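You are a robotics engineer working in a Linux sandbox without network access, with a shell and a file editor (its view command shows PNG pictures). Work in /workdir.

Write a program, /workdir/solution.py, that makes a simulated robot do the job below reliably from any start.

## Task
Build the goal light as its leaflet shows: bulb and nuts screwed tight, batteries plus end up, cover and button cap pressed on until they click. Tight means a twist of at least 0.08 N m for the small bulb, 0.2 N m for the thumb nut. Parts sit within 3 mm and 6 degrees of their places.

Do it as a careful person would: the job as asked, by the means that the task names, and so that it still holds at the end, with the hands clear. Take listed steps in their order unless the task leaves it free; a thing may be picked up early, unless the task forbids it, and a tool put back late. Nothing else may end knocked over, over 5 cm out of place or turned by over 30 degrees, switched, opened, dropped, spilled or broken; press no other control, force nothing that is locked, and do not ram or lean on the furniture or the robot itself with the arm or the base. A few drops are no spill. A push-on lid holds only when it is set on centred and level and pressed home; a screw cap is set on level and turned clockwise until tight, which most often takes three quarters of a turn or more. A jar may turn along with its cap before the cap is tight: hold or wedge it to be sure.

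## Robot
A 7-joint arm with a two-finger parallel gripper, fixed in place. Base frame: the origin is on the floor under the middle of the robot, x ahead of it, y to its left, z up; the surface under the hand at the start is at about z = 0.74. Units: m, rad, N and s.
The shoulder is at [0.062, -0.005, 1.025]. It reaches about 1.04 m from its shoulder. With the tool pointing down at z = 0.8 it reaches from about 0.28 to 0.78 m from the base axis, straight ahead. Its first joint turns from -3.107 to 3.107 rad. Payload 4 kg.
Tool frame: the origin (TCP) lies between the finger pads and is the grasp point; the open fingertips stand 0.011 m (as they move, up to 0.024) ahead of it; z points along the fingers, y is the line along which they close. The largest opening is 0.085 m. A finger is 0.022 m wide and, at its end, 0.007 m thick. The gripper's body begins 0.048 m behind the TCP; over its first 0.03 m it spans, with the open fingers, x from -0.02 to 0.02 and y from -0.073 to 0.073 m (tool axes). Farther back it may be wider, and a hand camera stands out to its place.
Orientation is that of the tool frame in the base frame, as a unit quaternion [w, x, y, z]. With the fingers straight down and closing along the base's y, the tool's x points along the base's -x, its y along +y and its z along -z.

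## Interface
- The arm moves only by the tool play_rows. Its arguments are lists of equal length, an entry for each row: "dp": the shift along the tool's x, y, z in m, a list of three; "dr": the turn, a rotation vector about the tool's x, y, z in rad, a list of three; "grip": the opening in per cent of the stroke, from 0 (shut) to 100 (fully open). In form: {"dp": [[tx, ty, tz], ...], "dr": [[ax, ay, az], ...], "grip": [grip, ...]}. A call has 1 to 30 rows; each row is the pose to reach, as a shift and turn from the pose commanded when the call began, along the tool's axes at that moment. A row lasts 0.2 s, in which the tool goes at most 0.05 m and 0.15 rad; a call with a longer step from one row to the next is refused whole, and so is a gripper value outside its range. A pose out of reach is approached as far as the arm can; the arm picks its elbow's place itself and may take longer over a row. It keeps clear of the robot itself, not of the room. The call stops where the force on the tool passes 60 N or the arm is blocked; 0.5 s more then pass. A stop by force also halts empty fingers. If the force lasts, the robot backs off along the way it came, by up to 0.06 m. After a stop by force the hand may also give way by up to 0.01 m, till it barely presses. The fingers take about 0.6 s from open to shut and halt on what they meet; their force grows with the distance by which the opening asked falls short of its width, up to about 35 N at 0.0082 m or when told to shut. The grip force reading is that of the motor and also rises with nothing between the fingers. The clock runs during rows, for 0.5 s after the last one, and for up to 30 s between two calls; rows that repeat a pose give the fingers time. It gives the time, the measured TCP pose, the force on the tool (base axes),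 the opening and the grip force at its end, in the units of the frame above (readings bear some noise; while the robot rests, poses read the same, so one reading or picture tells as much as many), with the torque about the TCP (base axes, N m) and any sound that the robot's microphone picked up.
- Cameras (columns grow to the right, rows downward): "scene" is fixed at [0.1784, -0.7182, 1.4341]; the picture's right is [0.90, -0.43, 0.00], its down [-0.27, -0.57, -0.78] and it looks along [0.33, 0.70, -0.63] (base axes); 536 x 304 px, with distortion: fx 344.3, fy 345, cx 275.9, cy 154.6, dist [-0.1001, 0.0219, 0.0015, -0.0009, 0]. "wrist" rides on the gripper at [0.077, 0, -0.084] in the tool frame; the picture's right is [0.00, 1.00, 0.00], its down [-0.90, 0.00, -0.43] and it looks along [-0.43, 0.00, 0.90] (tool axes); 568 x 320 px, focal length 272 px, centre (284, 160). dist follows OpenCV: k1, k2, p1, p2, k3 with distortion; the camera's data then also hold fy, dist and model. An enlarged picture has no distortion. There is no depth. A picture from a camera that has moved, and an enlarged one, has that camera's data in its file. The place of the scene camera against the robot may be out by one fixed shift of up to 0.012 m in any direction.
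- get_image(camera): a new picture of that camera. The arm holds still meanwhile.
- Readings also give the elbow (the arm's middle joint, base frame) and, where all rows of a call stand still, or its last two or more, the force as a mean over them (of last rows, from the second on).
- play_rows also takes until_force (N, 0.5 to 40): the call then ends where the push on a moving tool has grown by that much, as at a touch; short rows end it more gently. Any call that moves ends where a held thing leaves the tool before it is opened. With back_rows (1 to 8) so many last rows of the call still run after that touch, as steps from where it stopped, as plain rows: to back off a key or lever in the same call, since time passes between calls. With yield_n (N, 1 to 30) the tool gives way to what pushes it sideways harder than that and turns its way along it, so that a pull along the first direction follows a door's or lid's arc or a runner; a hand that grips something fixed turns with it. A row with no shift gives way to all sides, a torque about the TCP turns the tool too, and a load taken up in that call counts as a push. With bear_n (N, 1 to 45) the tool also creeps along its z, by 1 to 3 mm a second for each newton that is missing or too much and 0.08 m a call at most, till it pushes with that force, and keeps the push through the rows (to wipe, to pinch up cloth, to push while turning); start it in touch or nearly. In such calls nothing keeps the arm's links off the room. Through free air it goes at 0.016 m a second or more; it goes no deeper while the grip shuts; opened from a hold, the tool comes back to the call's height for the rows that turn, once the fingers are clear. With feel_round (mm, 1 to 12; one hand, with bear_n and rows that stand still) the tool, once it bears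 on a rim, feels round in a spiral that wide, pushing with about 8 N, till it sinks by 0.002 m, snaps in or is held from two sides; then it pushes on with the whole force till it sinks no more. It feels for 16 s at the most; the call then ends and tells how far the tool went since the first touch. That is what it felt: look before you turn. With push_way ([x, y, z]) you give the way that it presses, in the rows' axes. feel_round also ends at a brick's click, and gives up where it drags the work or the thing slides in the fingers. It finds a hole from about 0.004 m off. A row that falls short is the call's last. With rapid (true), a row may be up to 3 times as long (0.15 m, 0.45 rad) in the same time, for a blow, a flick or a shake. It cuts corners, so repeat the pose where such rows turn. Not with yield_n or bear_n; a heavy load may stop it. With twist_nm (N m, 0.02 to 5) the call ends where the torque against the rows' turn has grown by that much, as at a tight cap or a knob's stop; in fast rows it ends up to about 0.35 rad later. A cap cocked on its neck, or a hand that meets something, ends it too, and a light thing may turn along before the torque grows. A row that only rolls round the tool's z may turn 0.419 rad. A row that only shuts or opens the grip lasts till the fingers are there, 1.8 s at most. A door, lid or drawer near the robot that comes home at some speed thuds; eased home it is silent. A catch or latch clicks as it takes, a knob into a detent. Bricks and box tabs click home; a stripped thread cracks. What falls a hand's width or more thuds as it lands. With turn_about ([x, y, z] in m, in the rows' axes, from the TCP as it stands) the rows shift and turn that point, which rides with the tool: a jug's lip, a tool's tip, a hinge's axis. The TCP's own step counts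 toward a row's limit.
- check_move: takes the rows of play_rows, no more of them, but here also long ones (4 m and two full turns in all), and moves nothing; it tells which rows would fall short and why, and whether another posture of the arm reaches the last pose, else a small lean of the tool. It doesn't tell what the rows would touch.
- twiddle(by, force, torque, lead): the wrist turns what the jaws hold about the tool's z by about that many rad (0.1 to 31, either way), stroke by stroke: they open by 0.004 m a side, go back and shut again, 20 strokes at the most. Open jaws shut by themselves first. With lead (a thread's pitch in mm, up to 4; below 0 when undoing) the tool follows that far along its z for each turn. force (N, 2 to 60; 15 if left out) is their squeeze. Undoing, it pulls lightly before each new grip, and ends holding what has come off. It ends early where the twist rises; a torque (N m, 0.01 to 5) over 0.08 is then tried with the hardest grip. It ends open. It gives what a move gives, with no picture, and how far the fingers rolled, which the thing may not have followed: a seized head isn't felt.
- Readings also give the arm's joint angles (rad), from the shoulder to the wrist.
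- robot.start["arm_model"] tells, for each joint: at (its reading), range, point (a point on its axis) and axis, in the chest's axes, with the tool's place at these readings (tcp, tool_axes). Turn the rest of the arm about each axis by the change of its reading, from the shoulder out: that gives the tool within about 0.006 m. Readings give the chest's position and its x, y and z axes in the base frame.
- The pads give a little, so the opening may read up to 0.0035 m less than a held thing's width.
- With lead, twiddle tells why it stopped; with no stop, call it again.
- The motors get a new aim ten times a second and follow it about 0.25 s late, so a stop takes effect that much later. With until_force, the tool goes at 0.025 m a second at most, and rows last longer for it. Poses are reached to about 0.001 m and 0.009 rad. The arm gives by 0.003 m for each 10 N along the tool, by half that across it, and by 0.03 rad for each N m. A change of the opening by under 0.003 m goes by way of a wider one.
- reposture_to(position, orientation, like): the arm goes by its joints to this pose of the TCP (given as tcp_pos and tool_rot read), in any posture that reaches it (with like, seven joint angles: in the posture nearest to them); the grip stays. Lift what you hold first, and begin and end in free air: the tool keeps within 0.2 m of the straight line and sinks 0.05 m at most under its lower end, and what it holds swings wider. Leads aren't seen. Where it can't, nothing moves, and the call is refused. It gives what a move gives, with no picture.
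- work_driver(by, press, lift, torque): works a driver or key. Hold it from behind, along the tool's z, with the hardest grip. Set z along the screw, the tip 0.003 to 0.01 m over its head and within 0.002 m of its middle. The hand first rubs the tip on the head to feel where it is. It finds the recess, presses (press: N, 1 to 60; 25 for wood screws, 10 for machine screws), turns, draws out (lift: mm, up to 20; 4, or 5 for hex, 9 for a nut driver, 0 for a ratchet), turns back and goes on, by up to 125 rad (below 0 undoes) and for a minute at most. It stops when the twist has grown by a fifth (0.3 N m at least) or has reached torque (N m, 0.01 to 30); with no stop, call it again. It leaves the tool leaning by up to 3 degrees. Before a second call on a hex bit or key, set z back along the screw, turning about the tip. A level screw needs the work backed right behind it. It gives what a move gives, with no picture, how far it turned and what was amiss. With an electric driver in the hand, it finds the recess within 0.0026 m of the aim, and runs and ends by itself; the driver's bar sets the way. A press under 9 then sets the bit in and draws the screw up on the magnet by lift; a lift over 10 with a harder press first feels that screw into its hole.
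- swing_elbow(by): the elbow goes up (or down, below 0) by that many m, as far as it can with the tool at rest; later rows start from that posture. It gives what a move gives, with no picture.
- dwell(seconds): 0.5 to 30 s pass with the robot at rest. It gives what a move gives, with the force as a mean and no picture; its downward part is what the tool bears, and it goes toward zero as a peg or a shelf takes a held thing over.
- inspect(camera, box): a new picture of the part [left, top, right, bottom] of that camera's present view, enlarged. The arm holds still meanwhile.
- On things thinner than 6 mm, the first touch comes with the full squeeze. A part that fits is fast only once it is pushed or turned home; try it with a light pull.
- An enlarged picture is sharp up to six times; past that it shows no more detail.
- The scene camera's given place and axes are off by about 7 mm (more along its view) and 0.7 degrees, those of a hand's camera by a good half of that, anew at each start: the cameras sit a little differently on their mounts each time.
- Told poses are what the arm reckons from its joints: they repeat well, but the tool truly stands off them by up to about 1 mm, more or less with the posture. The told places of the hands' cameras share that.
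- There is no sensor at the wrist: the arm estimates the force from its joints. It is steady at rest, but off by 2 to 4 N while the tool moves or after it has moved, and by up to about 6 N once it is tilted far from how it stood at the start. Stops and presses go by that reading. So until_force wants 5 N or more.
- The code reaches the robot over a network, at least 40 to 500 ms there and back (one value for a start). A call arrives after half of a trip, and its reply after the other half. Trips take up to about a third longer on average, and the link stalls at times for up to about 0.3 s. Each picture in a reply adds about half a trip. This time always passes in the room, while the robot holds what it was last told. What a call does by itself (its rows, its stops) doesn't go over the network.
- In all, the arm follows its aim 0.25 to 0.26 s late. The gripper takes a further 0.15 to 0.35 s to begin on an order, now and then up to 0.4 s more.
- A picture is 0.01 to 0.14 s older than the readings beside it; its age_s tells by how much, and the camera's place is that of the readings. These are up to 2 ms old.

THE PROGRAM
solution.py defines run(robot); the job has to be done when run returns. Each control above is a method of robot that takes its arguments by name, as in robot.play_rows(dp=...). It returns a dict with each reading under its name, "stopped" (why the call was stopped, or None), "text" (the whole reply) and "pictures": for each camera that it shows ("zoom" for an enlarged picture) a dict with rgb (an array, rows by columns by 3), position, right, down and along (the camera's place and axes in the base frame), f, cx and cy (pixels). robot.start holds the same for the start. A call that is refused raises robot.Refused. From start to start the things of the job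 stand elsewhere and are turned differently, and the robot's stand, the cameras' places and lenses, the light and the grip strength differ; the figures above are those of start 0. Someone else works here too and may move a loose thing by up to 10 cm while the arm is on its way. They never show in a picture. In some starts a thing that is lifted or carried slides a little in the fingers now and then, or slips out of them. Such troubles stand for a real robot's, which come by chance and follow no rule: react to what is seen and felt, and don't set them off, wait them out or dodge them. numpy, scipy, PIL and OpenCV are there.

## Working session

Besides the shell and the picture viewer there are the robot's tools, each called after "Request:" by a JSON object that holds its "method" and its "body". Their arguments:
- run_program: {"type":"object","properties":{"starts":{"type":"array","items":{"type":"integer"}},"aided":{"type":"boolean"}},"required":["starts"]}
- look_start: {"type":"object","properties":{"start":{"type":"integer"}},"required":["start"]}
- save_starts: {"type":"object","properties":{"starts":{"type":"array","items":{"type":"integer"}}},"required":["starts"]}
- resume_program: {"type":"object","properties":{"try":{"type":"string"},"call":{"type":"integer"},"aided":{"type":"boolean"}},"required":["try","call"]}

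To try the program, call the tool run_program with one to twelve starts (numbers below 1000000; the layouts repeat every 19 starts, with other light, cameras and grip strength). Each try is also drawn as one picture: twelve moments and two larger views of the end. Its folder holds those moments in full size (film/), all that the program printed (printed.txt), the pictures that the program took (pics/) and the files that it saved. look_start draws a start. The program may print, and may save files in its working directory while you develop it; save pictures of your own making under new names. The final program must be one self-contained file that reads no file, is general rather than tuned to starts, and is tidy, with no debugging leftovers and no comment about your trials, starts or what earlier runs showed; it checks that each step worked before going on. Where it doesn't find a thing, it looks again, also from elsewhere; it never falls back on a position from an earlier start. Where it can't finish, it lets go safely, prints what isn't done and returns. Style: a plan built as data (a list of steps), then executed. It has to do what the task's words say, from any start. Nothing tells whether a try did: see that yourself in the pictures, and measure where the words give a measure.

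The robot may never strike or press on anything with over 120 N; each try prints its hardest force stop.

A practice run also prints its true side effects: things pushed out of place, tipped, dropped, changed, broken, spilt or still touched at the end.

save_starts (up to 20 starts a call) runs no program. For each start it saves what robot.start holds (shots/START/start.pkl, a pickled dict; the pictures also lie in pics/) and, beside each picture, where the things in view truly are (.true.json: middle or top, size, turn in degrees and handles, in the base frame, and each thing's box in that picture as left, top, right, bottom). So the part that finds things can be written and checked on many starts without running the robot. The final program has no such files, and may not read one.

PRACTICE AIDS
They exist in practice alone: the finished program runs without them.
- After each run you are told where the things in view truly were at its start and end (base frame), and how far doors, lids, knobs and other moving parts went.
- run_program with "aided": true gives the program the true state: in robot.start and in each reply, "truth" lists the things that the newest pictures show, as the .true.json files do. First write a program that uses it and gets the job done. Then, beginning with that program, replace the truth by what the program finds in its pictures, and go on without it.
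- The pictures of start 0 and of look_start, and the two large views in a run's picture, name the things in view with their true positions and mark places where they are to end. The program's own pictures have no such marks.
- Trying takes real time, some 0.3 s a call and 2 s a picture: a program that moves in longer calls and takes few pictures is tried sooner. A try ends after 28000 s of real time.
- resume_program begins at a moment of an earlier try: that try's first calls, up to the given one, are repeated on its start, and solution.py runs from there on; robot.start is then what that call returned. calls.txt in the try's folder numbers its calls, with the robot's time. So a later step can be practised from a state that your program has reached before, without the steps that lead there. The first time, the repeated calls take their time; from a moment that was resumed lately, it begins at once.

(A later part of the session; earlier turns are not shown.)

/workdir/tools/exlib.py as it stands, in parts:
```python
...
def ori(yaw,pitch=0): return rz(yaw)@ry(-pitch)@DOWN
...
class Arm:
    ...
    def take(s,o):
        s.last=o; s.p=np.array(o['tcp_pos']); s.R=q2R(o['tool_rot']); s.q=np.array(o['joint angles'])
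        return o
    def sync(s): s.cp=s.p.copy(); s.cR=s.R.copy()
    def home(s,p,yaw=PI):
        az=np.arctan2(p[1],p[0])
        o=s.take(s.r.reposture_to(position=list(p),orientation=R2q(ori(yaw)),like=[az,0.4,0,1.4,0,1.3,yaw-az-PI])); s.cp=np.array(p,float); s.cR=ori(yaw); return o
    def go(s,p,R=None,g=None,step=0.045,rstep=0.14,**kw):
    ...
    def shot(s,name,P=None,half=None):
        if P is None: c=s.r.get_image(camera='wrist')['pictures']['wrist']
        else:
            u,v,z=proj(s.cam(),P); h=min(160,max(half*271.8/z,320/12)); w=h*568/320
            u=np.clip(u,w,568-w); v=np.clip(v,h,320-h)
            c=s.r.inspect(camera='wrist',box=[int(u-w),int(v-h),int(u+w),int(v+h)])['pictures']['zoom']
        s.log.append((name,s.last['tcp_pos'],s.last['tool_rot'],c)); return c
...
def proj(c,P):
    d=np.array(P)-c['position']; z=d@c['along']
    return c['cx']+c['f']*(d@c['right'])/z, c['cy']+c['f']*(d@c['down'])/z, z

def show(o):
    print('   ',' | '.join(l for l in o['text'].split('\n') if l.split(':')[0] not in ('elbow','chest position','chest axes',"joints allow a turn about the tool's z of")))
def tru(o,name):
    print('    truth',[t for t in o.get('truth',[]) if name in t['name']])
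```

View /workdir/start0/pics/000_scene.png

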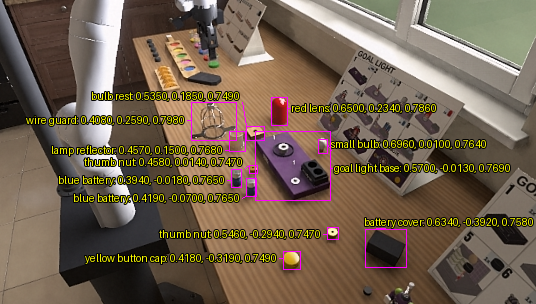

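View /workdir/view/a.png

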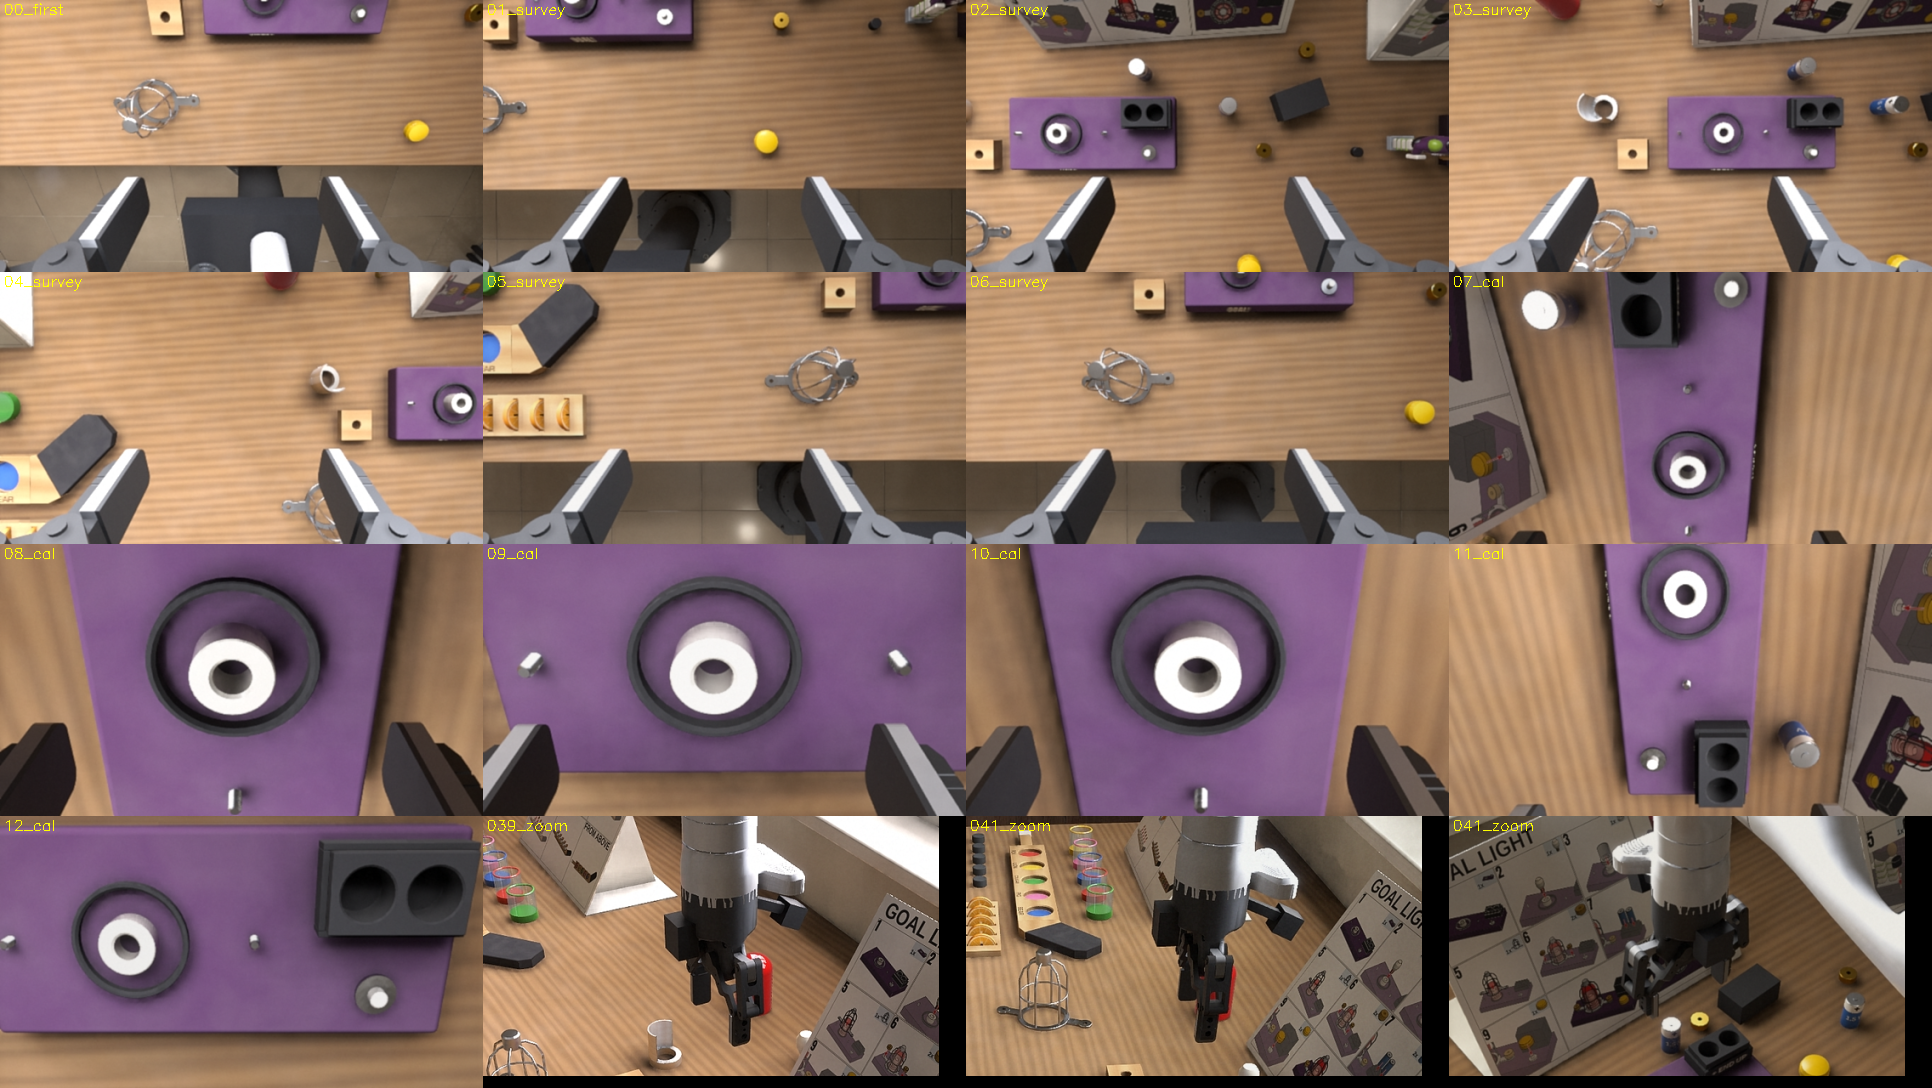

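```bash
cd /workdir; cat tools/lst.py; python3 tools/lst.py 2>&1 | head -40; cat tools/cal3.py; cat tools/dims2.py; ls view view/c | head -80
```

```text
import pickle, numpy as np, cv2, json
for s in range(19):
    d=pickle.load(open(f'shots/{s}/start.pkl','rb'))
    print('start',s,d['tcp_pos'],d['pictures']['scene']['position'],d['pictures']['scene']['f'],d['pictures']['wrist']['f'], d['joint angles'])
    t=json.load(open(f'shots/{s}/pics/000_scene.true.json'))
    print('   ','; '.join(f"{x['name'].split()[-1]} {x.get('centre',x)} {x.get('yaw','')}{' TILT%s'%x['tilt'] if x.get('tilt') else ''}" for x in t['things']).replace(', ',','))
start 0 [0.4297, 0.291, 1.0237] [ 0.1784 -0.7182  1.4341] 344.3 271.8 [0.48, 0.424, -0.283, 1.408, 0.119, 1.325, 2.374]
    reflector [0.457,0.15,0.768] 130.0; lens [0.65,0.234,0.786] 146.0; guard [0.408,0.259,0.798] -2.0; battery [0.394,-0.018,0.765] -57.0; battery [0.419,-0.07,0.765] 151.0; bulb [0.696,0.01,0.764] -66.0; nut [0.546,-0.294,0.747] 96.0; nut [0.458,0.014,0.747] -93.0; cover [0.634,-0.392,0.758] 118.0; cap [0.418,-0.319,0.749] 132.0; rest [0.535,0.185,0.749] -90.0; base [0.57,-0.013,0.769] -90.0
start 1 [0.4274, 0.1699, 1.0126] [ 0.0495 -0.9139  1.6023] 387.9 271.8 [-0.096, 0.347, -0.719, 1.642, 0.239, 1.243, 2.471]
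    reflector [0.626,0.309,0.768] -49.0; lens [0.384,0.409,0.786] 41.0; guard [0.611,0.523,0.798] -11.0; battery [0.475,0.057,0.765] 100.0; battery [0.412,0.029,0.765] -38.0; bulb [0.718,0.317,0.764] 178.0; nut [0.48,-0.08,0.747] 173.0; nut [0.672,0.111,0.747] 137.0; cover [0.604,-0.297,0.758] 125.0; cap [0.633,-0.156,0.749] 48.0; base [0.57,0.087,0.769] -90.0; rest [0.535,0.285,0.749] -90.0
start 2 [0.4511, 0.0893, 1.0974] [0.2241 1.1437 1.6708] 387.9 271.8 [-0.503, 0.372, -1.061, 1.429, 0.323, 1.525, 2.599]
    reflector [0.745,0.486,0.768] 60.0; lens [0.4,0.178,0.786] 142.0; guard [0.486,0.464,0.798] -113.0; battery [0.633,-0.161,0.765] 98.0; battery [0.753,0.087,0.765] 121.0; bulb [0.756,0.36,0.764] 163.0; nut [0.401,-0.095,0.747] -29.0; nut [0.474,0.013,0.747] -18.0; cover [0.648,-0.24,0.758] 94.0; cap [0.743,-0.102,0.749] 94.0; base [0.62,0.087,0.769] -90.0; rest [0.585,0.285,0.749] -90.0
start 3 [0.3346, 0.3154, 1.0088] [ 0.0118 -0.5169  1.3562] 330.7 271.8 [0.834, 0.297, -0.021, 1.627, 0.007, 1.216, 2.285]
    reflector [0.774,0.383,0.768] 7.0; lens [0.39,0.203,0.786] -73.0; guard [0.593,0.49,0.798] 80.0; battery [0.473,-0.176,0.765] -103.0; battery [0.478,-0.053,0.765] 92.0; bulb [0.684,0.194,0.764] 2.0; nut [0.626,-0.132,0.747] 7.0; nut [0.536,-0.038,0.747] -155.0; cover [0.63,-0.297,0.758] -38.0; cap [0.375,-0.192,0.749] 148.0; rest [0.535,0.335,0.749] -90.0; base [0.57,0.137,0.769] -90.0
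start 4 [0.4734, -0.2081, 1.0389] [-0.0322  0.5627  1.4123] 387.9 271.8 [-0.024, 0.421, 0.682, 1.428, -0.265, 1.386, -2.429]
    reflector [0.416,0.077,0.768] 73.0; lens [0.672,0.313,0.786] -31.0; guard [0.49,0.324,0.798] 147.0; battery [0.663,-0.195,0.765] -152.0; battery [0.697,-0.144,0.765] -164.0; bulb [0.382,-0.085,0.764] -159.0; nut [0.539,-0.192,0.747] -152.0; nut [0.748,-0.289,0.747] 173.0; cover [0.602,-0.328,0.758] 146.0; cap [0.452,-0.253,0.749] -15.0; base [0.57,-0.013,0.769] -90.0; spring [0.55,-0.535,0.855] ; puck [0.535,-0.46,0.745] -90.0; body [0.544,-0.535,0.786] -90.0
start 5 [0.4508, 0.0898, 1.0953] [-0.0685  0.9661  2.1818] 387.9 271.8 [-0.555, 0.424, -1.192, 1.433, 0.393, 1.545, 2.527]
    reflector [0.441,0.394,0.768] 180.0; lens [0.864,0.328,0.786] 158.0; guard [0.617,0.391,0.798] 98.0; battery [0.672,-0.199,0.765] 6.0; battery [0.779,-0.292,0.765] 89.0; bulb [0.493,0.211,0.764] -76.0; nut [0.723,0.036,0.747] -13.0; nut [0.494,-0.126,0.747] 156.0; cover [0.578,-0.335,0.758] 96.0; cap [0.612,-0.192,0.749] 60.0; base [0.62,0.037,0.769] -90.0; rest [0.585,0.235,0.749] -90.0
start 6 [0.4592, -0.0257, 1.0256] [ 0.2573 -0.7463  1.4702] 356.9 271.8 [2.169, -0.862, 1.368, 1.672, 0.843, 1.656, 2.334]
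    reflector [0.662,0.235,0.768] 36.0; lens [0.848,0.307,0.786] 91.0; guard [0.444,0.227,0.798] -88.0; battery [0.722,-0.094,0.765] -130.0; battery [0.662,-0.236,0.765] -113.0; bulb [0.843,0.14,0.764] 165.0; nut [0.589,-0.298,0.747] -19.0; nut [0.759,-0.372,0.747] 146.0; cover [0.672,-0.354,0.758] -71.0; cap [0.385,-0.273,0.749] 55.0; base [0.62,-0.013,0.769] -90.0; rest [0.585,0.185,0.749] -90.0
start 7 [0.4249, 0.1661, 1.0245] [ 0.3445 -0.5489  1.9587] 362.1 271.8 [-0.192, 0.358, -0.848, 1.623, 0.278, 1.286, 2.438]
    reflector [0.731,0.081,0.768] 80.0; lens [0.752,0.342,0.786] -27.0; guard [0.536,0.552,0.798] 91.0; battery [0.647,-0.148,0.765] -2.0; battery [0.487,0.056,0.765] 94.0; bulb [0.744,0.167,0.764] 163.0; nut [0.375,-0.001,0.747] 155.0; nut [0.656,-0.234,0.747] 149.0; cover [0.365,-0.142,0.758] 137.0; cap [0.729,-0.065,0.749] -97.0; rest [0.585,0.285,0.749] -90.0; base [0.62,0.087,0.769] -90.0
start 8 [0.5416, -0.0472, 1.0207] [0.1465 0.7827 1.4975] 386.1 271.8 [0.339, 0.492, 0.712, 1.393, -0.319, 1.374, -2.765]
    reflector [0.405,0.265,0.768] -3.0; lens [0.701,0.297,0.786] -105.0; guard [0.558,0.486,0.798] -105.0; battery [0.622,-0.356,0.765] -138.0; battery [0.45,0.056,0.765] 126.0; bulb [0.474,0.185,0.764] 113.0; nut [0.68,0.073,0.747] -4.0; nut [0.475,-0.035,0.747] 23.0; cover [0.556,-0.163,0.758] 150.0; cap [0.55,-0.285,0.749] 71.0; base [0.57,0.087,0.769] -90.0; leaflet [0.858,0.027,0.873] -95.0; puck [0.535,-0.36,0.745] -90.0; spring [0.55,-0.435,0.855] ; rest [0.535,0.285,0.749] -90.0
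start 9 [0.4806, -0.2535, 1.0071] [0.1338 0.6993 1.3609] 387.9 271.8 [-0.161, 0.504, 0.627, 1.396, -0.295, 1.335, -2.346]
    reflector [0.397,0.161,0.768] -159.0; lens [0.786,0.27,0.786] -137.0; guard [0.54,0.301,0.798] 1.0; battery [0.4,0.001,0.765] -62.0; battery [0.618,-0.264,0.765] 2.0; bulb [0.671,0.007,0.764] -91.0; nut [0.57,-0.257,0.747] 58.0; nut [0.496,-0.222,0.747] 154.0; cover [0.783,-0.364,0.758] 67.0; cap [0.444,-0.353,0.749] -59.0; spring [0.55,-0.535,0.855] ; puck [0.535,-0.46,0.745] -90.0; base [0.57,-0.013,0.769] -90.0; body [0.544,-0.535,0.786] -90.0
start 10 [0.5196, -0.1592, 1.0024] [-0.045   0.877   1.7646] 387.9 271.8 [0.094, 0.51, 0.698, 1.426, -0.328, 1.325, -2.52]
    reflector [0.458,0.221,0.768] 154.0; lens [0.695,0.373,0.786] -67.0; guard [0.494,0.438,0.798] 14.0; battery [0.437,0.084,0.765] -4.0; battery [0.681,-0.07,0.765] -95.0; bulb [0.582,0.547,0.764] -56.0; nut [0.684,0.101,0.747] 174.0; nut [0.453,-0.049,0.747] 0.0; cover [0.553,-0.19,0.758] -43.0; cap [0.397,-0.2,0.749] 87.0; spring [0.55,-0.385,0.855] ; puck [0.535,-0.31,0.745] -90.0; body [0.544,-0.385,0.786] -90.0; base [0.57,0.137,0.769] -90.0; plinth [0.555,-0.5,0.752] -90.0
start 11 [0.3636, -0.2821, 1.0261] [-0.1623  0.9109  1.788 ] 387.9 271.8 [-0.644, 0.274, 0.141, 1.604, -0.04, 1.267, -2.347]
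    reflector [0.562,0.29,0.768] 69.0; lens [0.621,0.45,0.786] 152.0; guard [0.433,0.444,0.798] -84.0; battery [0.682,-0.186,0.765] 163.0; battery [0.707,-0.256,0.765] -78.0; bulb [0.628,0.057,0.764] 169.0; nut [0.35,-0.291,0.747] 64.0; nut [0.632,-0.098,0.747] -155.0; cover [0.539,-0.183,0.758] 175.0; cap [0.365,-0.056,0.749] 135.0; body [0.494,-0.435,0.786] -90.0; puck [0.485,-0.36,0.745] -90.0; plinth [0.505,-0.55,0.752] -90.0
start 12 [0.499, -0.2126, 1.0042] [0.1735 0.9398 1.9513] 387.9 271.8 [-0.061, 0.501, 0.635, 1.414, -0.298, 1.325, -2.435]
    reflector [0.403,0.26,0.768] 91.0; lens [0.7,0.206,0.786] -177.0; guard [0.593,0.587,0.798] -32.0; battery [0.432,-0.221,0.765] -11.0; battery [0.546,-0.134,0.765] 40.0; bulb [0.536,0.464,0.764] 155.0; nut [0.473,0.188,0.747] 28.0; nut [0.334,-0.064,0.747] -74.0; cover [0.618,-0.103,0.758] 82.0; cap [0.429,0.072,0.749] -160.0; spring [0.55,-0.385,0.855] ; puck [0.535,-0.31,0.745] -90.0; body [0.544,-0.385,0.786] -90.0; plinth [0.555,-0.5,0.752] -90.0; base [0.57,0.137,0.769] -90.0
start 13 [0.2778, 0.3666, 1.0399] [ 0.403  -0.7038  1.4378] 302.5 271.8 [1.03, 0.293, -0.003, 1.529, 0.002, 1.319, 2.108]
    reflector [0.345,0.228,0.768] 10.0; lens [0.758,0.533,0.786] -158.0; guard [0.481,0.536,0.798] 157.0; battery [0.73,-0.111,0.765] 13.0; battery [0.724,0.101,0.765] -42.0; bulb [0.75,0.295,0.764] -18.0; nut [0.504,0.125,0.747] -129.0; nut [0.523,-0.004,0.747] -175.0; cover [0.66,-0.283,0.758] -114.0; cap [0.578,-0.161,0.749] 44.0; rest [0.585,0.335,0.749] -90.0
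start 14 [0.4912, -0.232, 1.0615] [-0.0125  0.8168  1.8713] 387.9 271.8 [-0.134, 0.468, 0.607, 1.265, -0.26, 1.487, -2.429]
    reflector [0.498,0.191,0.768] 139.0; lens [0.777,0.363,0.786] 90.0; guard [0.747,0.489,0.798] -3.0; battery [0.714,-0.161,0.765] 64.0; battery [0.536,-0.163,0.765] 162.0; bulb [0.732,0.152,0.764] 12.0; nut [0.697,-0.297,0.747] 149.0; nut [0.448,0.097,0.747] 121.0; cover [0.401,-0.199,0.758] 159.0; cap [0.724,-0.033,0.749] 146.0; spring [0.6,-0.485,0.855] ; puck [0.585,-0.41,0.745] -90.0; body [0.594,-0.485,0.786] -90.0; base [0.62,0.037,0.769] -90.0
start 15 [0.4604, -0.0242, 1.0654] [0.2722 0.833  1.7874] 387.9 271.8 [2.15, -0.733, 1.433, 1.571, 0.73, 1.662, 2.457]
    reflector [0.737,0.191,0.768] -1.0; lens [0.402,0.207,0.786] 110.0; guard [0.675,0.328,0.798] 28.0; battery [0.703,-0.283,0.765] 169.0; battery [0.734,-0.115,0.765] 135.0; bulb [0.729,-0.011,0.764] -124.0; nut [0.705,-0.231,0.747] -155.0; nut [0.61,-0.318,0.747] -110.0; cover [0.524,-0.221,0.758] 126.0; cap [0.758,-0.362,0.749] -138.0; base [0.62,-0.013,0.769] -90.0; rest [0.585,0.185,0.749] -90.0
start 16 [0.5246, 0.0713, 1.0128] [-0.1854 -0.7719  2.2318] 387.9 271.8 [-0.401, 0.579, -0.944, 1.421, 0.469, 1.379, 2.588]
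    reflector [0.407,-0.058,0.768] 179.0; lens [0.657,0.205,0.786] -130.0; guard [0.445,0.35,0.798] 4.0; battery [0.799,-0.231,0.765] -62.0; battery [0.515,-0.252,0.765] 113.0; bulb [0.459,0.024,0.764] -33.0; nut [0.717,-0.341,0.747] 163.0; nut [0.684,-0.138,0.747] -30.0; cover [0.711,-0.213,0.758] 95.0; cap [0.434,-0.358,0.749] -110.0; base [0.57,-0.013,0.769] -90.0; rest [0.535,0.185,0.749] -90.0; leaflet [0.859,0.069,0.873] -97.0
start 17 [0.4768, -0.2613, 1.0621] [0.1215 0.5266 1.6794] 362.7 271.8 [-0.208, 0.469, 0.599, 1.257, -0.258, 1.489, -2.367]
    reflector [0.497,0.158,0.768] -146.0; lens [0.418,0.314,0.786] 152.0; guard [0.673,0.557,0.798] 156.0; battery [0.769,0.07,0.765] -15.0; battery [0.666,-0.163,0.765] 153.0; bulb [0.565,0.212,0.764] 119.0; nut [0.73,-0.215,0.747] -32.0; nut [0.778,0.015,0.747] -106.0; cover [0.775,-0.068,0.758] 98.0; cap [0.626,-0.064,0.749] -126.0; spring [0.65,-0.385,0.855] ; body [0.644,-0.385,0.786] -90.0; puck [0.635,-0.31,0.745] -90.0; plinth [0.655,-0.5,0.752] -90.0
start 18 [0.4452, 0.1156, 1.0517] [0.3409 0.6763 1.6238] 318.7 271.8 [-0.466, 0.428, -1.115, 1.55, 0.387, 1.407, 2.464]
    reflector [0.618,0.34,0.768] -145.0; lens [0.402,0.216,0.786] -17.0; guard [0.447,0.465,0.798] 21.0; battery [0.673,0.099,0.765] 75.0; battery [0.573,-0.034,0.765] 12.0; bulb [0.709,0.422,0.764] -136.0; nut [0.692,-0.042,0.747] 123.0; nut [0.404,0.069,0.747] 79.0; cover [0.756,-0.142,0.758] 22.0; cap [0.368,-0.009,0.749] -124.0; base [0.57,0.137,0.769] -90.0; rest [0.535,0.335,0.749] -90.0
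import sys; sys.path.insert(0,'tools')
from geo import *
np.set_printoptions(suppress=True,linewidth=200)
log=pickle.load(open('runs/006_start0/close.pkl','rb'))[3:]
cal=np.array([ 0.00042,  0.00062,  0.00085,  0.00115, -0.01079,  0.00521])
names=[l[0] for l in log]; V=[View(l[3],cal) for l in log]
D=dict(ax=0,ay=0,sx=.572,sy=.0345,sz=.784,sr=.0155,rr=.0325,rz=.7757,bx=.540,by=-.1075,bz=.7807,br=.005,dr=.012,dz=.7725,hx=.602,hy=-.1075,hz=.798,hw=.0198,hl=.0348,ho=.0165,hr=.014,s1x=.572,s1y=.1045,s2x=.572,s2y=-.0355,tz=.781,tr=.002)
K=list(D)
def model(x,k,v):
    v.set(x[:6]); d=dict(zip(K,x[6:])); n=names[k]; L=[]
    Q=Rot.from_rotvec([d['ax'],d['ay'],0]).as_matrix(); t=np.array(log[k][1]); v.pos=t+Q@(v.pos-t); v.A=v.A@Q.T
    def far(cx,cy,z,r,span=1.4,n=40):
        a=np.arctan2(cy-v.pos[1],cx-v.pos[0]); return circ(cx,cy,z,r,n,a-span,a+span)
    if n=='socket':
        L+=[circ(d['sx'],d['sy'],d['sz'],d['sr']),far(d['sx'],d['sy'],d['rz'],d['rr'])]
    if n=='button':
        L+=[far(d['bx'],d['by'],d['bz'],d['br'],3.14),far(d['bx'],d['by'],d['dz'],d['dr'],3.14)]
    if n=='holder':
        c=[(d['hx']+a*d['hw'],d['hy']+b*d['hl'],d['hz']) for a,b in((1,1),(1,-1),(-1,-1),(-1,1))]
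        L+=[line(c[i],c[(i+1)%4]) for i in range(4)]
        for s in(-1,1):
            a=np.arctan2(d['hy']-v.pos[1],d['hx']-v.pos[0])+np.pi; L+=[circ(d['hx'],d['hy']+s*d['ho'],d['hz'],d['hr'],30,a-1,a+1)]
    if n=='stud1': L+=[circ(d['s1x'],d['s1y'],d['tz'],d['tr'],20)]
    if n=='stud2': L+=[circ(d['s2x'],d['s2y'],d['tz'],d['tr'],20)]
    return cat(L)
x=fit(V,model,np.r_[cal,list(D.values())],ws=(6,4,3,2,2))
print(x[:6].round(5)); print({k:round(float(v)*1e3,2) for k,v in zip(K,x[6:])})
# per view residual shift
for k,v in enumerate(V):
    def m(y,_,v):
        P,T=model(x,k,v); return P+[y[0],y[1],0],T
    print(names[k],(fit([v],m,[0,0],ws=(3,2),verbose=False)*1e3).round(2),end='; ')
    if k%5==4: print()
for k in (1,2,6,7,16,17):
    v=V[k]; model(x,k,v)
    im=v.rgb.astype(int); m=(im[...,2]>im[...,1]+8)
    pts=[]
    for u in range(20,550,60):
        j=np.nonzero(np.diff(cv2.medianBlur(m.astype(np.uint8),7)[:,u].astype(int)))[0]
        if len(j): pts+=[v.onto([u,j[0]+.5],0.767)[:2],v.onto([u,j[-1]+.5],0.767)[:2]]
    print(k,np.round(pts[:4],4).tolist())
import sys; sys.path.insert(0,'tools')
from geo import *
np.set_printoptions(suppress=True,linewidth=200)
log=pickle.load(open('runs/007_start0/close.pkl','rb')); log5=pickle.load(open('runs/005_start0/close.pkl','rb'))
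cal=np.array([ 0.00027,  0.00112,  0.00137, -0.00146, -0.0112,   0.00463])
def do(cs,xy,yaw,D,shape,ws=(10,6,4,3,2,2)):
    V=[View(c[3],cal) for c in cs]; K=list(D); x=np.r_[np.array(list(D.values()))/1e3,np.radians(yaw)/30,np.tile(xy,len(V))]; nk=len(K); x0=x.copy()
    def model(x,k,v):
        R=Rot.from_rotvec([0,0,x[nk]*30]).as_matrix(); o=np.r_[x[nk+1+2*k:nk+3+2*k],0.74]
        P,T=shape(R.T@(v.pos-o)*1e3,**dict(zip(K,x[:nk]*1e3))); return P/1e3@R.T+o,T@R.T
    def prior(y):
        q=y[nk+1:].reshape(-1,2); return np.r_[(y[:nk]-x0[:nk])*500,((q-q.mean(0))*8000).ravel()]
    x=fit(V,model,x,ws=ws,verbose=False,prior=prior)
    print(cs[0][0],{k:round(float(v)*1e3,2) for k,v in zip(K,x)},np.degrees(x[nk]*30),(x[nk+1:]*1e3).round(1))
    return [draw(v,model(x,k,v)[0],1.5)[:,150:700] for k,v in enumerate(V)]
def refl(c,ro,ri,h,rw,H,al):
    a=np.radians(al*3); a0,a1=np.pi/2-a,np.pi/2+a
    L=[circ(0,0,h,ro,30,a1,a0+2*np.pi),circ(0,0,h,ri,50),circ(0,0,H,ro,40,a0,a1),circ(0,0,H,rw,40,a0,a1)]
    for t in(a0,a1):
        for r in(ro,rw): L.append(line([r*np.cos(t),r*np.sin(t),h],[r*np.cos(t),r*np.sin(t),H],15))
        L.append(line([ro*np.cos(t),ro*np.sin(t),H],[rw*np.cos(t),rw*np.sin(t),H],3))
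    return cat(L)
ims=do([log[0],log[1],log[2],log5[0],log5[1]],[.4585,.150],130,dict(ro=23.5,ri=15.5,h=10,rw=21.5,H=56,al=30),refl)
def guard(c,ro,ri,h,e,re,rh,tw,rk,H,rk2,H2):
    az=np.arctan2(c[1],c[0])
    L=[circ(0,0,h,ro,30,.25,np.pi-.25),circ(0,0,h,ro,30,np.pi+.25,2*np.pi-.25),circ(0,0,h,ri,50),circ(0,0,H,rk,30),circ(0,0,H2,rk2,30,az+1.6,az+4.7)]
    for s in(-1,1):
        a=0 if s>0 else np.pi
        L+=[circ(s*e,0,h,re,24,a-2.2,a+2.2),circ(s*e,0,h,rh,20)]+[line([s*43,t*tw,h],[s*61,t*tw,h],8) for t in(-1,1)]
    return cat(L)
ims+=do([log[8],log[9],log[10],log[11],log5[5]],[.4095,.259],-2,dict(ro=42,ri=34,h=3,e=70,re=11,rh=4,tw=8,rk=9,H=117,rk2=11,H2=115),guard,ws=(5,4,3,2,2))
def cover(c,a,b,h):
    q=[(s*a,t*b,h) for s,t in((1,1),(1,-1),(-1,-1),(-1,1))]
    return cat([line(q[i],q[(i+1)%4]) for i in range(4)])
ims+=do([log[32],log[33],log5[16]],[.6355,-.392],118,dict(a=38.5,b=23.5,h=37),cover)
sheet(ims,4,'view/a.png')
view:
a.png
b.png
c
sheet0.png
sheet1.png
sheet2.png

view/c:
00_first.png
01_survey.png
02_survey.png
03_survey.png
04_survey.png
05_survey.png
06_survey.png
07_cal.png
08_cal.png
09_cal.png
10_cal.png
11_cal.png
12_cal.png
```

```bash
cd /workdir; cat runs/008_start0/solution.py | sed -n '/^def run/,$p'; cat > /tmp/t.py <<'EOF'
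def tip(w): return np.interp(w,[0,28,47,58,68,85],[23.8,23.7,21.4,19.4,16.6,10.8])/1e3
def turn(a,yaw0,yaw1,p=None):
    p=a.cp if p is None else np.array(p); p0=a.cp.copy(); n=int(abs(yaw1-yaw0)/2.5)+1
    for i in range(n): a.go(p0+(p-p0)*(i+1)/n,ori(yaw0+(yaw1-yaw0)*(i+1)/n))
    a.yaw=yaw1
def over(a,xy,z,yaw):
    a.go([a.cp[0],a.cp[1],z]); turn(a,a.yaw,yaw,[xy[0],xy[1],z]); a.go(a.cp)
def pick(a,xy,tipz,w,yaw,g,z=0.93,op=14):
    a.g=min(100,(w+op)/0.852); over(a,xy,z,yaw); zt=0.74+tipz/1e3+tip(w)
    a.go([xy[0],xy[1],zt+0.01]); a.go([xy[0],xy[1],zt],step=0.005); o=a.go(a.cp,g=g); print('grip',o['opening'],o['grip_force'],o['force']); 
    a.go([xy[0],xy[1],zt+0.01],step=0.005)
    return zt-0.74
def lower(a,xy,z,F=6):
    o=a.go([xy[0],xy[1],z],step=0.003,until_force=F); print('lower to',round(z,4),'at',o['tcp_pos'],o['force'],o['moment'],o['stopped'])
def scene(a,robot,P,h=0.08):
    c=robot.start['pictures']['scene'] if 'scene' in robot.start.get('pictures',{}) else a.sc
    u,v,z=proj(c,P); h=h*c['f']/z
    return robot.inspect(camera='scene',box=[int(u-h*1.76),max(0,int(v-h)),int(u+h*1.76),int(v+h)])
def run(robot):
    a=Arm(robot); S=np.array([0.5717,0.0347])
    a.home([0.45,-0.1,1.05]); a.yaw=PI
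    for yaw in (152,62,242):
        over(a,[0.42,-0.25],1.05,np.radians(yaw)); o=scene(a,robot,a.p+[0,0,0.07],0.12); a.log.append(('hand',a.last['tcp_pos'],a.last['tool_rot'],o['pictures']['zoom']))
    # bulb
    h=pick(a,(0.698,0.010),22.3,28,PI,25); over(a,S,0.87,0.6); a.go([*S,0.79+h]); lower(a,S,0.772+h)
    for k in range(4):
        o=a.take(robot.twiddle(by=6.3,force=15,torque=0.14,lead=3)); show(o)
        if 'rose' in o['text']: break
    a.sync(); a.g=60; a.go(a.cp+[0,0,0.1]); tru(robot.get_image(camera='wrist'),'bulb')
    a.home([0.5,0.1,0.95]); a.yaw=PI
    # reflector
    yaw=np.radians(130.3+90+180)%(2*PI)
    h=pick(a,(0.4589,0.1498),10,47,yaw,40); over(a,S,0.83+h,PI); a.shot('refl',[*S,0.82],0.05); lower(a,S,0.765+h); a.shot('refl',[*S,0.79],0.05)
    a.go(a.cp,g=70); a.go(a.cp+[0,0,0.08]); a.shot('refl',[*S,0.79],0.05); tru(a.go(a.cp),'refl')
    # lens
    h=pick(a,(0.6517,0.2336),32,58,PI,55,op=20); over(a,S,0.84+h,PI); a.shot('lens',[*S,0.85],0.06); lower(a,S,0.765+h); a.shot('lens',[*S,0.79],0.06)
    a.go(a.cp,g=90); a.go(a.cp+[0,0,0.09]); a.shot('lens',[*S,0.79],0.06); tru(a.go(a.cp),'lens')
    # guard
    h=pick(a,(0.4103,0.258),103,24,np.radians(90-2.3),0,z=0.95); over(a,S,0.875+h,PI); a.shot('guard'); lower(a,S,0.80+h); a.shot('guard');lower(a,S,0.765+h); a.shot('guard')
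    a.go(a.cp,g=60); a.go(a.cp+[0,0,0.06]); a.shot('guard'); tru(a.go(a.cp),'guard')
    pickle.dump(a.log,open('close.pkl','wb'))
EOF
cat tools/exlib.py /tmp/t.py > solution.py
```

```text
def run(robot):
    a=Arm(robot)
    a.home([0.48,-0.2,1.0])
    for g in (100,80,68,55,33,0):
        a.go([0.48,-0.2,0.775],ori(PI),g); a.go([0.48,-0.2,0.775]); a.shot('fingers')
        o=a.go([0.48,-0.2,0.74],until_force=5,step=0.003); show(o)
        a.go([0.48,-0.2,0.775])
    a.home([0.48,-0.2,1.0])
    B=np.array([0.6977,0.0105,0.74]); S=np.array([0.5717,0.0347,0.784])
    a.go(B+[0,0,0.16],ori(PI),60); a.shot('bulb',B+[0,0,0.03],0.03)
    a.go(B+[0,0,0.08]); a.shot('bulb',B+[0,0,0.03],0.03)
    a.go(B+[0,0,0.046],step=0.01); a.shot('bulb',B+[0,0,0.03],0.03)
    a.go(a.cp,g=38); a.go(a.cp,g=25); a.shot('bulb',B+[0,0,0.03],0.03)
    a.go(B+[0,0,0.12],step=0.02); a.shot('bulb',a.p-[0,0,0.016],0.03)
    a.go(S+[0,0,0.075]); a.go(S+[0,0,0.05],step=0.01); a.shot('bulb',a.p-[0,0,0.016],0.04)
    o=a.go(S+[0,0,0.028],step=0.002,until_force=5); show(o); a.shot('bulb',a.p-[0,0,0.016],0.04)
    for k in range(3):
        o=a.take(robot.twiddle(by=6.3,force=15,torque=0.12,lead=2.5)); show(o); a.shot('bulb',a.p-[0,0,0.016],0.04); tru(o,'bulb')
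    a.sync(); a.go(a.cp+[0,0,0.1],g=60)
    pickle.dump(a.log,open('close.pkl','wb'))
```

Request:
{"method": "run_program", "body": {"starts": [0], "aided": true}}

```text
start 0: the program ran to its end; ended at 270 s after 87 calls; force stops 0; side effects: none; picture: runs/010_start0/film.png
truly, at the start (base frame, m): lamp reflector middle [0.457, 0.15, 0.768], turned 130.0 degrees; red lens middle [0.65, 0.234, 0.786], turned 146.0 degrees; wire guard middle [0.408, 0.259, 0.798], turned -2.0 degrees; blue battery middle [0.394, -0.018, 0.765], turned -57.0 degrees; blue battery middle [0.419, -0.07, 0.765], turned 151.0 degrees; small bulb middle [0.696, 0.01, 0.764], turned -66.0 degrees; thumb nut middle [0.546, -0.294, 0.747], turned 96.0 degrees; thumb nut middle [0.458, 0.014, 0.747], turned -93.0 degrees; battery cover middle [0.634, -0.392, 0.758], turned 118.0 degrees; yellow button cap middle [0.418, -0.319, 0.749], turned 132.0 degrees; bulb rest middle [0.535, 0.185, 0.749], turned -90.0 degrees; goal light base middle [0.57, -0.013, 0.769], turned -90.0 degrees
truly, at the end (base frame, m): red lens middle [0.57, 0.035, 0.814], turned 146.0 degrees; wire guard middle [0.57, 0.035, 0.826], turned 90.0 degrees; blue battery middle [0.394, -0.018, 0.765], turned -57.0 degrees; blue battery middle [0.419, -0.07, 0.765], turned 151.0 degrees; thumb nut middle [0.546, -0.294, 0.747], turned 96.0 degrees; thumb nut middle [0.458, 0.014, 0.747], turned -93.0 degrees; battery cover middle [0.634, -0.392, 0.758], turned 118.0 degrees; yellow button cap middle [0.418, -0.319, 0.749], turned 132.0 degrees; goal light base middle [0.57, -0.013, 0.769], turned -90.0 degrees; bulb rest middle [0.535, 0.185, 0.749], turned -90.0 degrees; goal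 light leaflet middle [0.875, -0.046, 0.873], turned -85.0 degrees
truly, parts that move: neck spring turns from 0 (shut) to 10 (open) degrees: 0 at the start, 0 to 0 on the way, 0 at the end
ame': 'bulb rest', 'centre': [0.535, 0.185, 0.749], 'size': [0.05, 0.05, 0.018], 'yaw': -90.0, 'tilt': 0, 'foot_top_z': [0.74, 0.758]}]
['mean force: [-0.98, 1.59, 0.53]']
['mean force: [-0.86, 0.71, -0.18]']
grip 0.0468 34.7 [-0.5, 0.1, 0.1]
['mean force: [-1.67, 0.82, -1.29]']
["stopped in row 18: the force on the tool changed by as much as was asked; the commanded pose now lies on the row's line, as far along as the tool got"]
SYNC
lower to 0.7964 at [0.5711, 0.0349, 0.8151] [-2.6, 2.3, 2.0] [-0.36, -0.28, 0.17] stopped in row 18: the force on the tool changed by as much as was asked; the commanded pose now lies on the row's line, as far along as the tool got
['mean force: [-1.98, 1.25, 0.97]']
['mean force: [-0.54, 0.63, 1.09]']
    truth [{'name': 'lamp reflector', 'centre': [0.57, 0.034, 0.796], 'size': [0.047, 0.047, 0.056], 'yaw': -93.0, 'tilt': 0, 'foot_top_z': [0.768, 0.824]}]
['mean force: [-0.31, 0.19, 1.05]']
['mean force: [0.37, 0.19, 0.38]']
grip 0.0569 32.3 [0.2, 0.5, 0.1]
['mean force: [-0.07, 1.33, 0.16]']
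["stopped in row 24: the force on the tool changed by as much as was asked; the commanded pose now lies on the row's line, as far along as the tool got"]
SYNC
lower to 0.8164 at [0.5725, 0.0344, 0.8248] [-2.2, 0.8, 1.4] [-0.13, -0.29, -0.18] stopped in row 24: the force on the tool changed by as much as was asked; the commanded pose now lies on the row's line, as far along as the tool got
['mean force: [-1.13, 0.05, 1.36]']
['mean force: [-0.91, 1.56, -0.72]']
    truth [{'name': 'red lens', 'centre': [0.57, 0.035, 0.814], 'size': [0.058, 0.058, 0.092], 'yaw': 146.0, 'tilt': 0, 'foot_top_z': [0.768, 0.86]}]
['mean force: [-0.85, 0.61, -0.58]']
['mean force: [-0.29, 0.87, 1.69]']
grip 0.024 35.1 [0.3, 1.8, 1.2]
['mean force: [-0.38, 1.49, 0.19]']
lower to 0.9267 at [0.5714, 0.0352, 0.9261] [-1.6, 0.8, -0.5] [-0.29, -0.3, -0.12] None
["stopped in row 12: the force on the tool changed by as much as was asked; the commanded pose now lies on the row's line, as far along as the tool got"]
SYNC
lower to 0.8917 at [0.5716, 0.0348, 0.8956] [-1.3, 1.9, -0.8] [-0.43, -0.21, 0.01] stopped in row 12: the force on the tool changed by as much as was asked; the commanded pose now lies on the row's line, as far along as the tool got
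['mean force: [-0.14, 0.75, -0.51]']
['mean force: [0.94, 0.83, 0.29]']
    truth [{'name': 'wire guard', 'centre': [0.57, 0.035, 0.826], 'size': [0.162, 0.084, 0.117], 'yaw': 90.0, 'tilt': 0, 'foot_top_z': [0.768, 0.885]}]
```

```bash
cd /workdir; cat runs/010_start0/printed.txt | cut -c1-420 | head -40; cat tools/dump.py; cat tools/mont.py; python3 tools/dump.py runs/010_start0/close.pkl; ls view/c; python3 tools/mont.py view/a.png 4 0.85 view/c/*.png
```

```text
['mean force: [0.27, -0.35, -0.01]']
['mean force: [-0.74, 0.81, 1.52]']
['mean force: [-0.12, 0.79, 0.99]']
['mean force: [-0.16, -0.08, 0.75]']
['mean force: [-0.46, 0.55, 0.37]']
['mean force: [0.15, 0.95, 1.61]']
['mean force: [-0.96, 1.04, -0.07]']
['mean force: [-0.87, 0.7, -0.17]']
grip 0.0281 21.0 [-0.8, 0.8, -0.2]
['mean force: [0.99, 1.38, 0.13]']
["stopped in row 6: the force on the tool changed by as much as was asked; the commanded pose now lies on the row's line, as far along as the tool got"]
SYNC
lower to 0.818 at [0.5709, 0.0344, 0.8282] [-2.0, -0.1, 1.1] [-0.25, -0.32, -0.08] stopped in row 6: the force on the tool changed by as much as was asked; the commanded pose now lies on the row's line, as far along as the tool got
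    t: 86.0 | tcp_pos: [0.5703, 0.0354, 0.8265] | tool_rot: [0.0, -0.287, 0.958, -0.002] | force: [-0.5, 1.0, -0.9] | mean force: [-0.14, 0.8, -0.66] | moment: [-0.27, -0.06, -0.08] | opening: 0.0415 | grip_force: 0.1 | joint angles: [0.457, 0.782, 0.653, 1.597, -0.548, 0.951, -2.18] | fingers rolled: 6.301 | strokes: 3
    t: 118.4 | tcp_pos: [0.57, 0.0347, 0.8245] | tool_rot: [-0.003, -0.281, 0.96, 0.0] | force: [0.3, 1.8, 0.1] | mean force: [0.0, 1.77, 0.43] | moment: [-0.41, 0.08, -0.14] | opening: 0.0415 | grip_force: 0.1 | joint angles: [0.459, 0.791, 0.663, 1.593, -0.562, 0.962, -2.182] | fingers rolled: 6.301 | strokes: 3
    t: 150.8 | tcp_pos: [0.5703, 0.0348, 0.8226] | tool_rot: [-0.005, -0.274, 0.962, 0.006] | force: [0.8, -0.2, -0.7] | mean force: [0.63, 0.06, -0.49] | moment: [-0.08, -0.08, -0.09] | opening: 0.0415 | grip_force: 0.1 | joint angles: [0.45, 0.799, 0.663, 1.583, -0.572, 0.976, -2.185] | fingers rolled: 6.301 | strokes: 3
    t: 165.5 | tcp_pos: [0.5704, 0.0346, 0.8224] | tool_rot: [-0.007, -0.4, 0.916, 0.011] | force: [-0.9, 0.9, -0.9] | mean force: [-0.94, 0.96, -0.51] | moment: [-0.16, -0.19, -0.07] | opening: 0.0413 | grip_force: 0.1 | joint angles: [0.405, 0.785, 0.59, 1.574, -0.518, 0.965, -1.957] | fingers rolled: 0.559 | strokes: 2 | stopped: the twist at the wrist rose to the torque asked for
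    truth [{'name': 'small bulb', 'centre': [0.57, 0.035, 0.792], 'size': [0.028, 0.028, 0.048], 'yaw': 101.0, 'tilt': 0, 'foot_top_z': [0.768, 0.816]}, {'name': 'bulb rest', 'centre': [0.535, 0.185, 0.749], 'size': [0.05, 0.05, 0.018], 'yaw': -90.0, 'tilt': 0, 'foot_top_z': [0.74, 0.758]}]
['mean force: [-0.98, 1.59, 0.53]']
['mean force: [-0.86, 0.71, -0.18]']
grip 0.0468 34.7 [-0.5, 0.1, 0.1]
['mean force: [-1.67, 0.82, -1.29]']
["stopped in row 18: the force on the tool changed by as much as was asked; the commanded pose now lies on the row's line, as far along as the tool got"]
SYNC
lower to 0.7964 at [0.5711, 0.0349, 0.8151] [-2.6, 2.3, 2.0] [-0.36, -0.28, 0.17] stopped in row 18: the force on the tool changed by as much as was asked; the commanded pose now lies on the row's line, as far along as the tool got
['mean force: [-1.98, 1.25, 0.97]']
['mean force: [-0.54, 0.63, 1.09]']
    truth [{'name': 'lamp reflector', 'centre': [0.57, 0.034, 0.796], 'size': [0.047, 0.047, 0.056], 'yaw': -93.0, 'tilt': 0, 'foot_top_z': [0.768, 0.824]}]
['mean force: [-0.31, 0.19, 1.05]']
['mean force: [0.37, 0.19, 0.38]']
grip 0.0569 32.3 [0.2, 0.5, 0.1]
['mean force: [-0.07, 1.33, 0.16]']
["stopped in row 24: the force on the tool changed by as much as was asked; the commanded pose now lies on the row's line, as far along as the tool got"]
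SYNC
lower to 0.8164 at [0.5725, 0.0344, 0.8248] [-2.2, 0.8, 1.4] [-0.13, -0.29, -0.18] stopped in row 24: the force on the tool changed by as much as was asked; the commanded pose now lies on the row's line, as far along as the tool got
['mean force: [-1.13, 0.05, 1.36]']
['mean force: [-0.91, 1.56, -0.72]']
    truth [{'name': 'red lens', 'centre': [0.57, 0.035, 0.814], 'size': [0.058, 0.058, 0.092], 'yaw': 146.0, 'tilt': 0, 'foot_top_z': [0.768, 0.86]}]
['mean force: [-0.85, 0.61, -0.58]']
['mean force: [-0.29, 0.87, 1.69]']
import pickle,cv2,os,sys,shutil
out=pickle.load(open(sys.argv[1],'rb'))
shutil.rmtree('view/c',ignore_errors=True); os.makedirs('view/c')
for k,(n,p,q,c) in enumerate(out):
    cv2.imwrite(f"view/c/{k:02d}_{n.replace(' ','_')}.png",c['rgb'][:,:,::-1])
import sys, cv2, numpy as np, os
# usage: mont.py out cols scale files...
out=sys.argv[1]; cols=int(sys.argv[2]); sc=float(sys.argv[3]); fs=sys.argv[4:]
ims=[cv2.imread(f) for f in fs]
ims=[cv2.resize(i,None,fx=sc,fy=sc,interpolation=cv2.INTER_CUBIC if sc>1 else cv2.INTER_AREA) for i in ims]
H=max(i.shape[0] for i in ims); W=max(i.shape[1] for i in ims)
rows=(len(ims)+cols-1)//cols
M=np.zeros((rows*H,cols*W,3),np.uint8)
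for k,(i,f) in enumerate(zip(ims,fs)):
    r,c=divmod(k,cols); M[r*H:r*H+i.shape[0],c*W:c*W+i.shape[1]]=i
    cv2.putText(M,os.path.basename(f)[:-4],(c*W+3,r*H+14),0,0.5,(0,255,255),1)
cv2.imwrite(out,M)
00_hand.png
01_hand.png
02_hand.png
03_refl.png
04_refl.png
05_refl.png
06_lens.png
07_lens.png
08_lens.png
09_guard.png
10_guard.png
11_guard.png
12_guard.png
```

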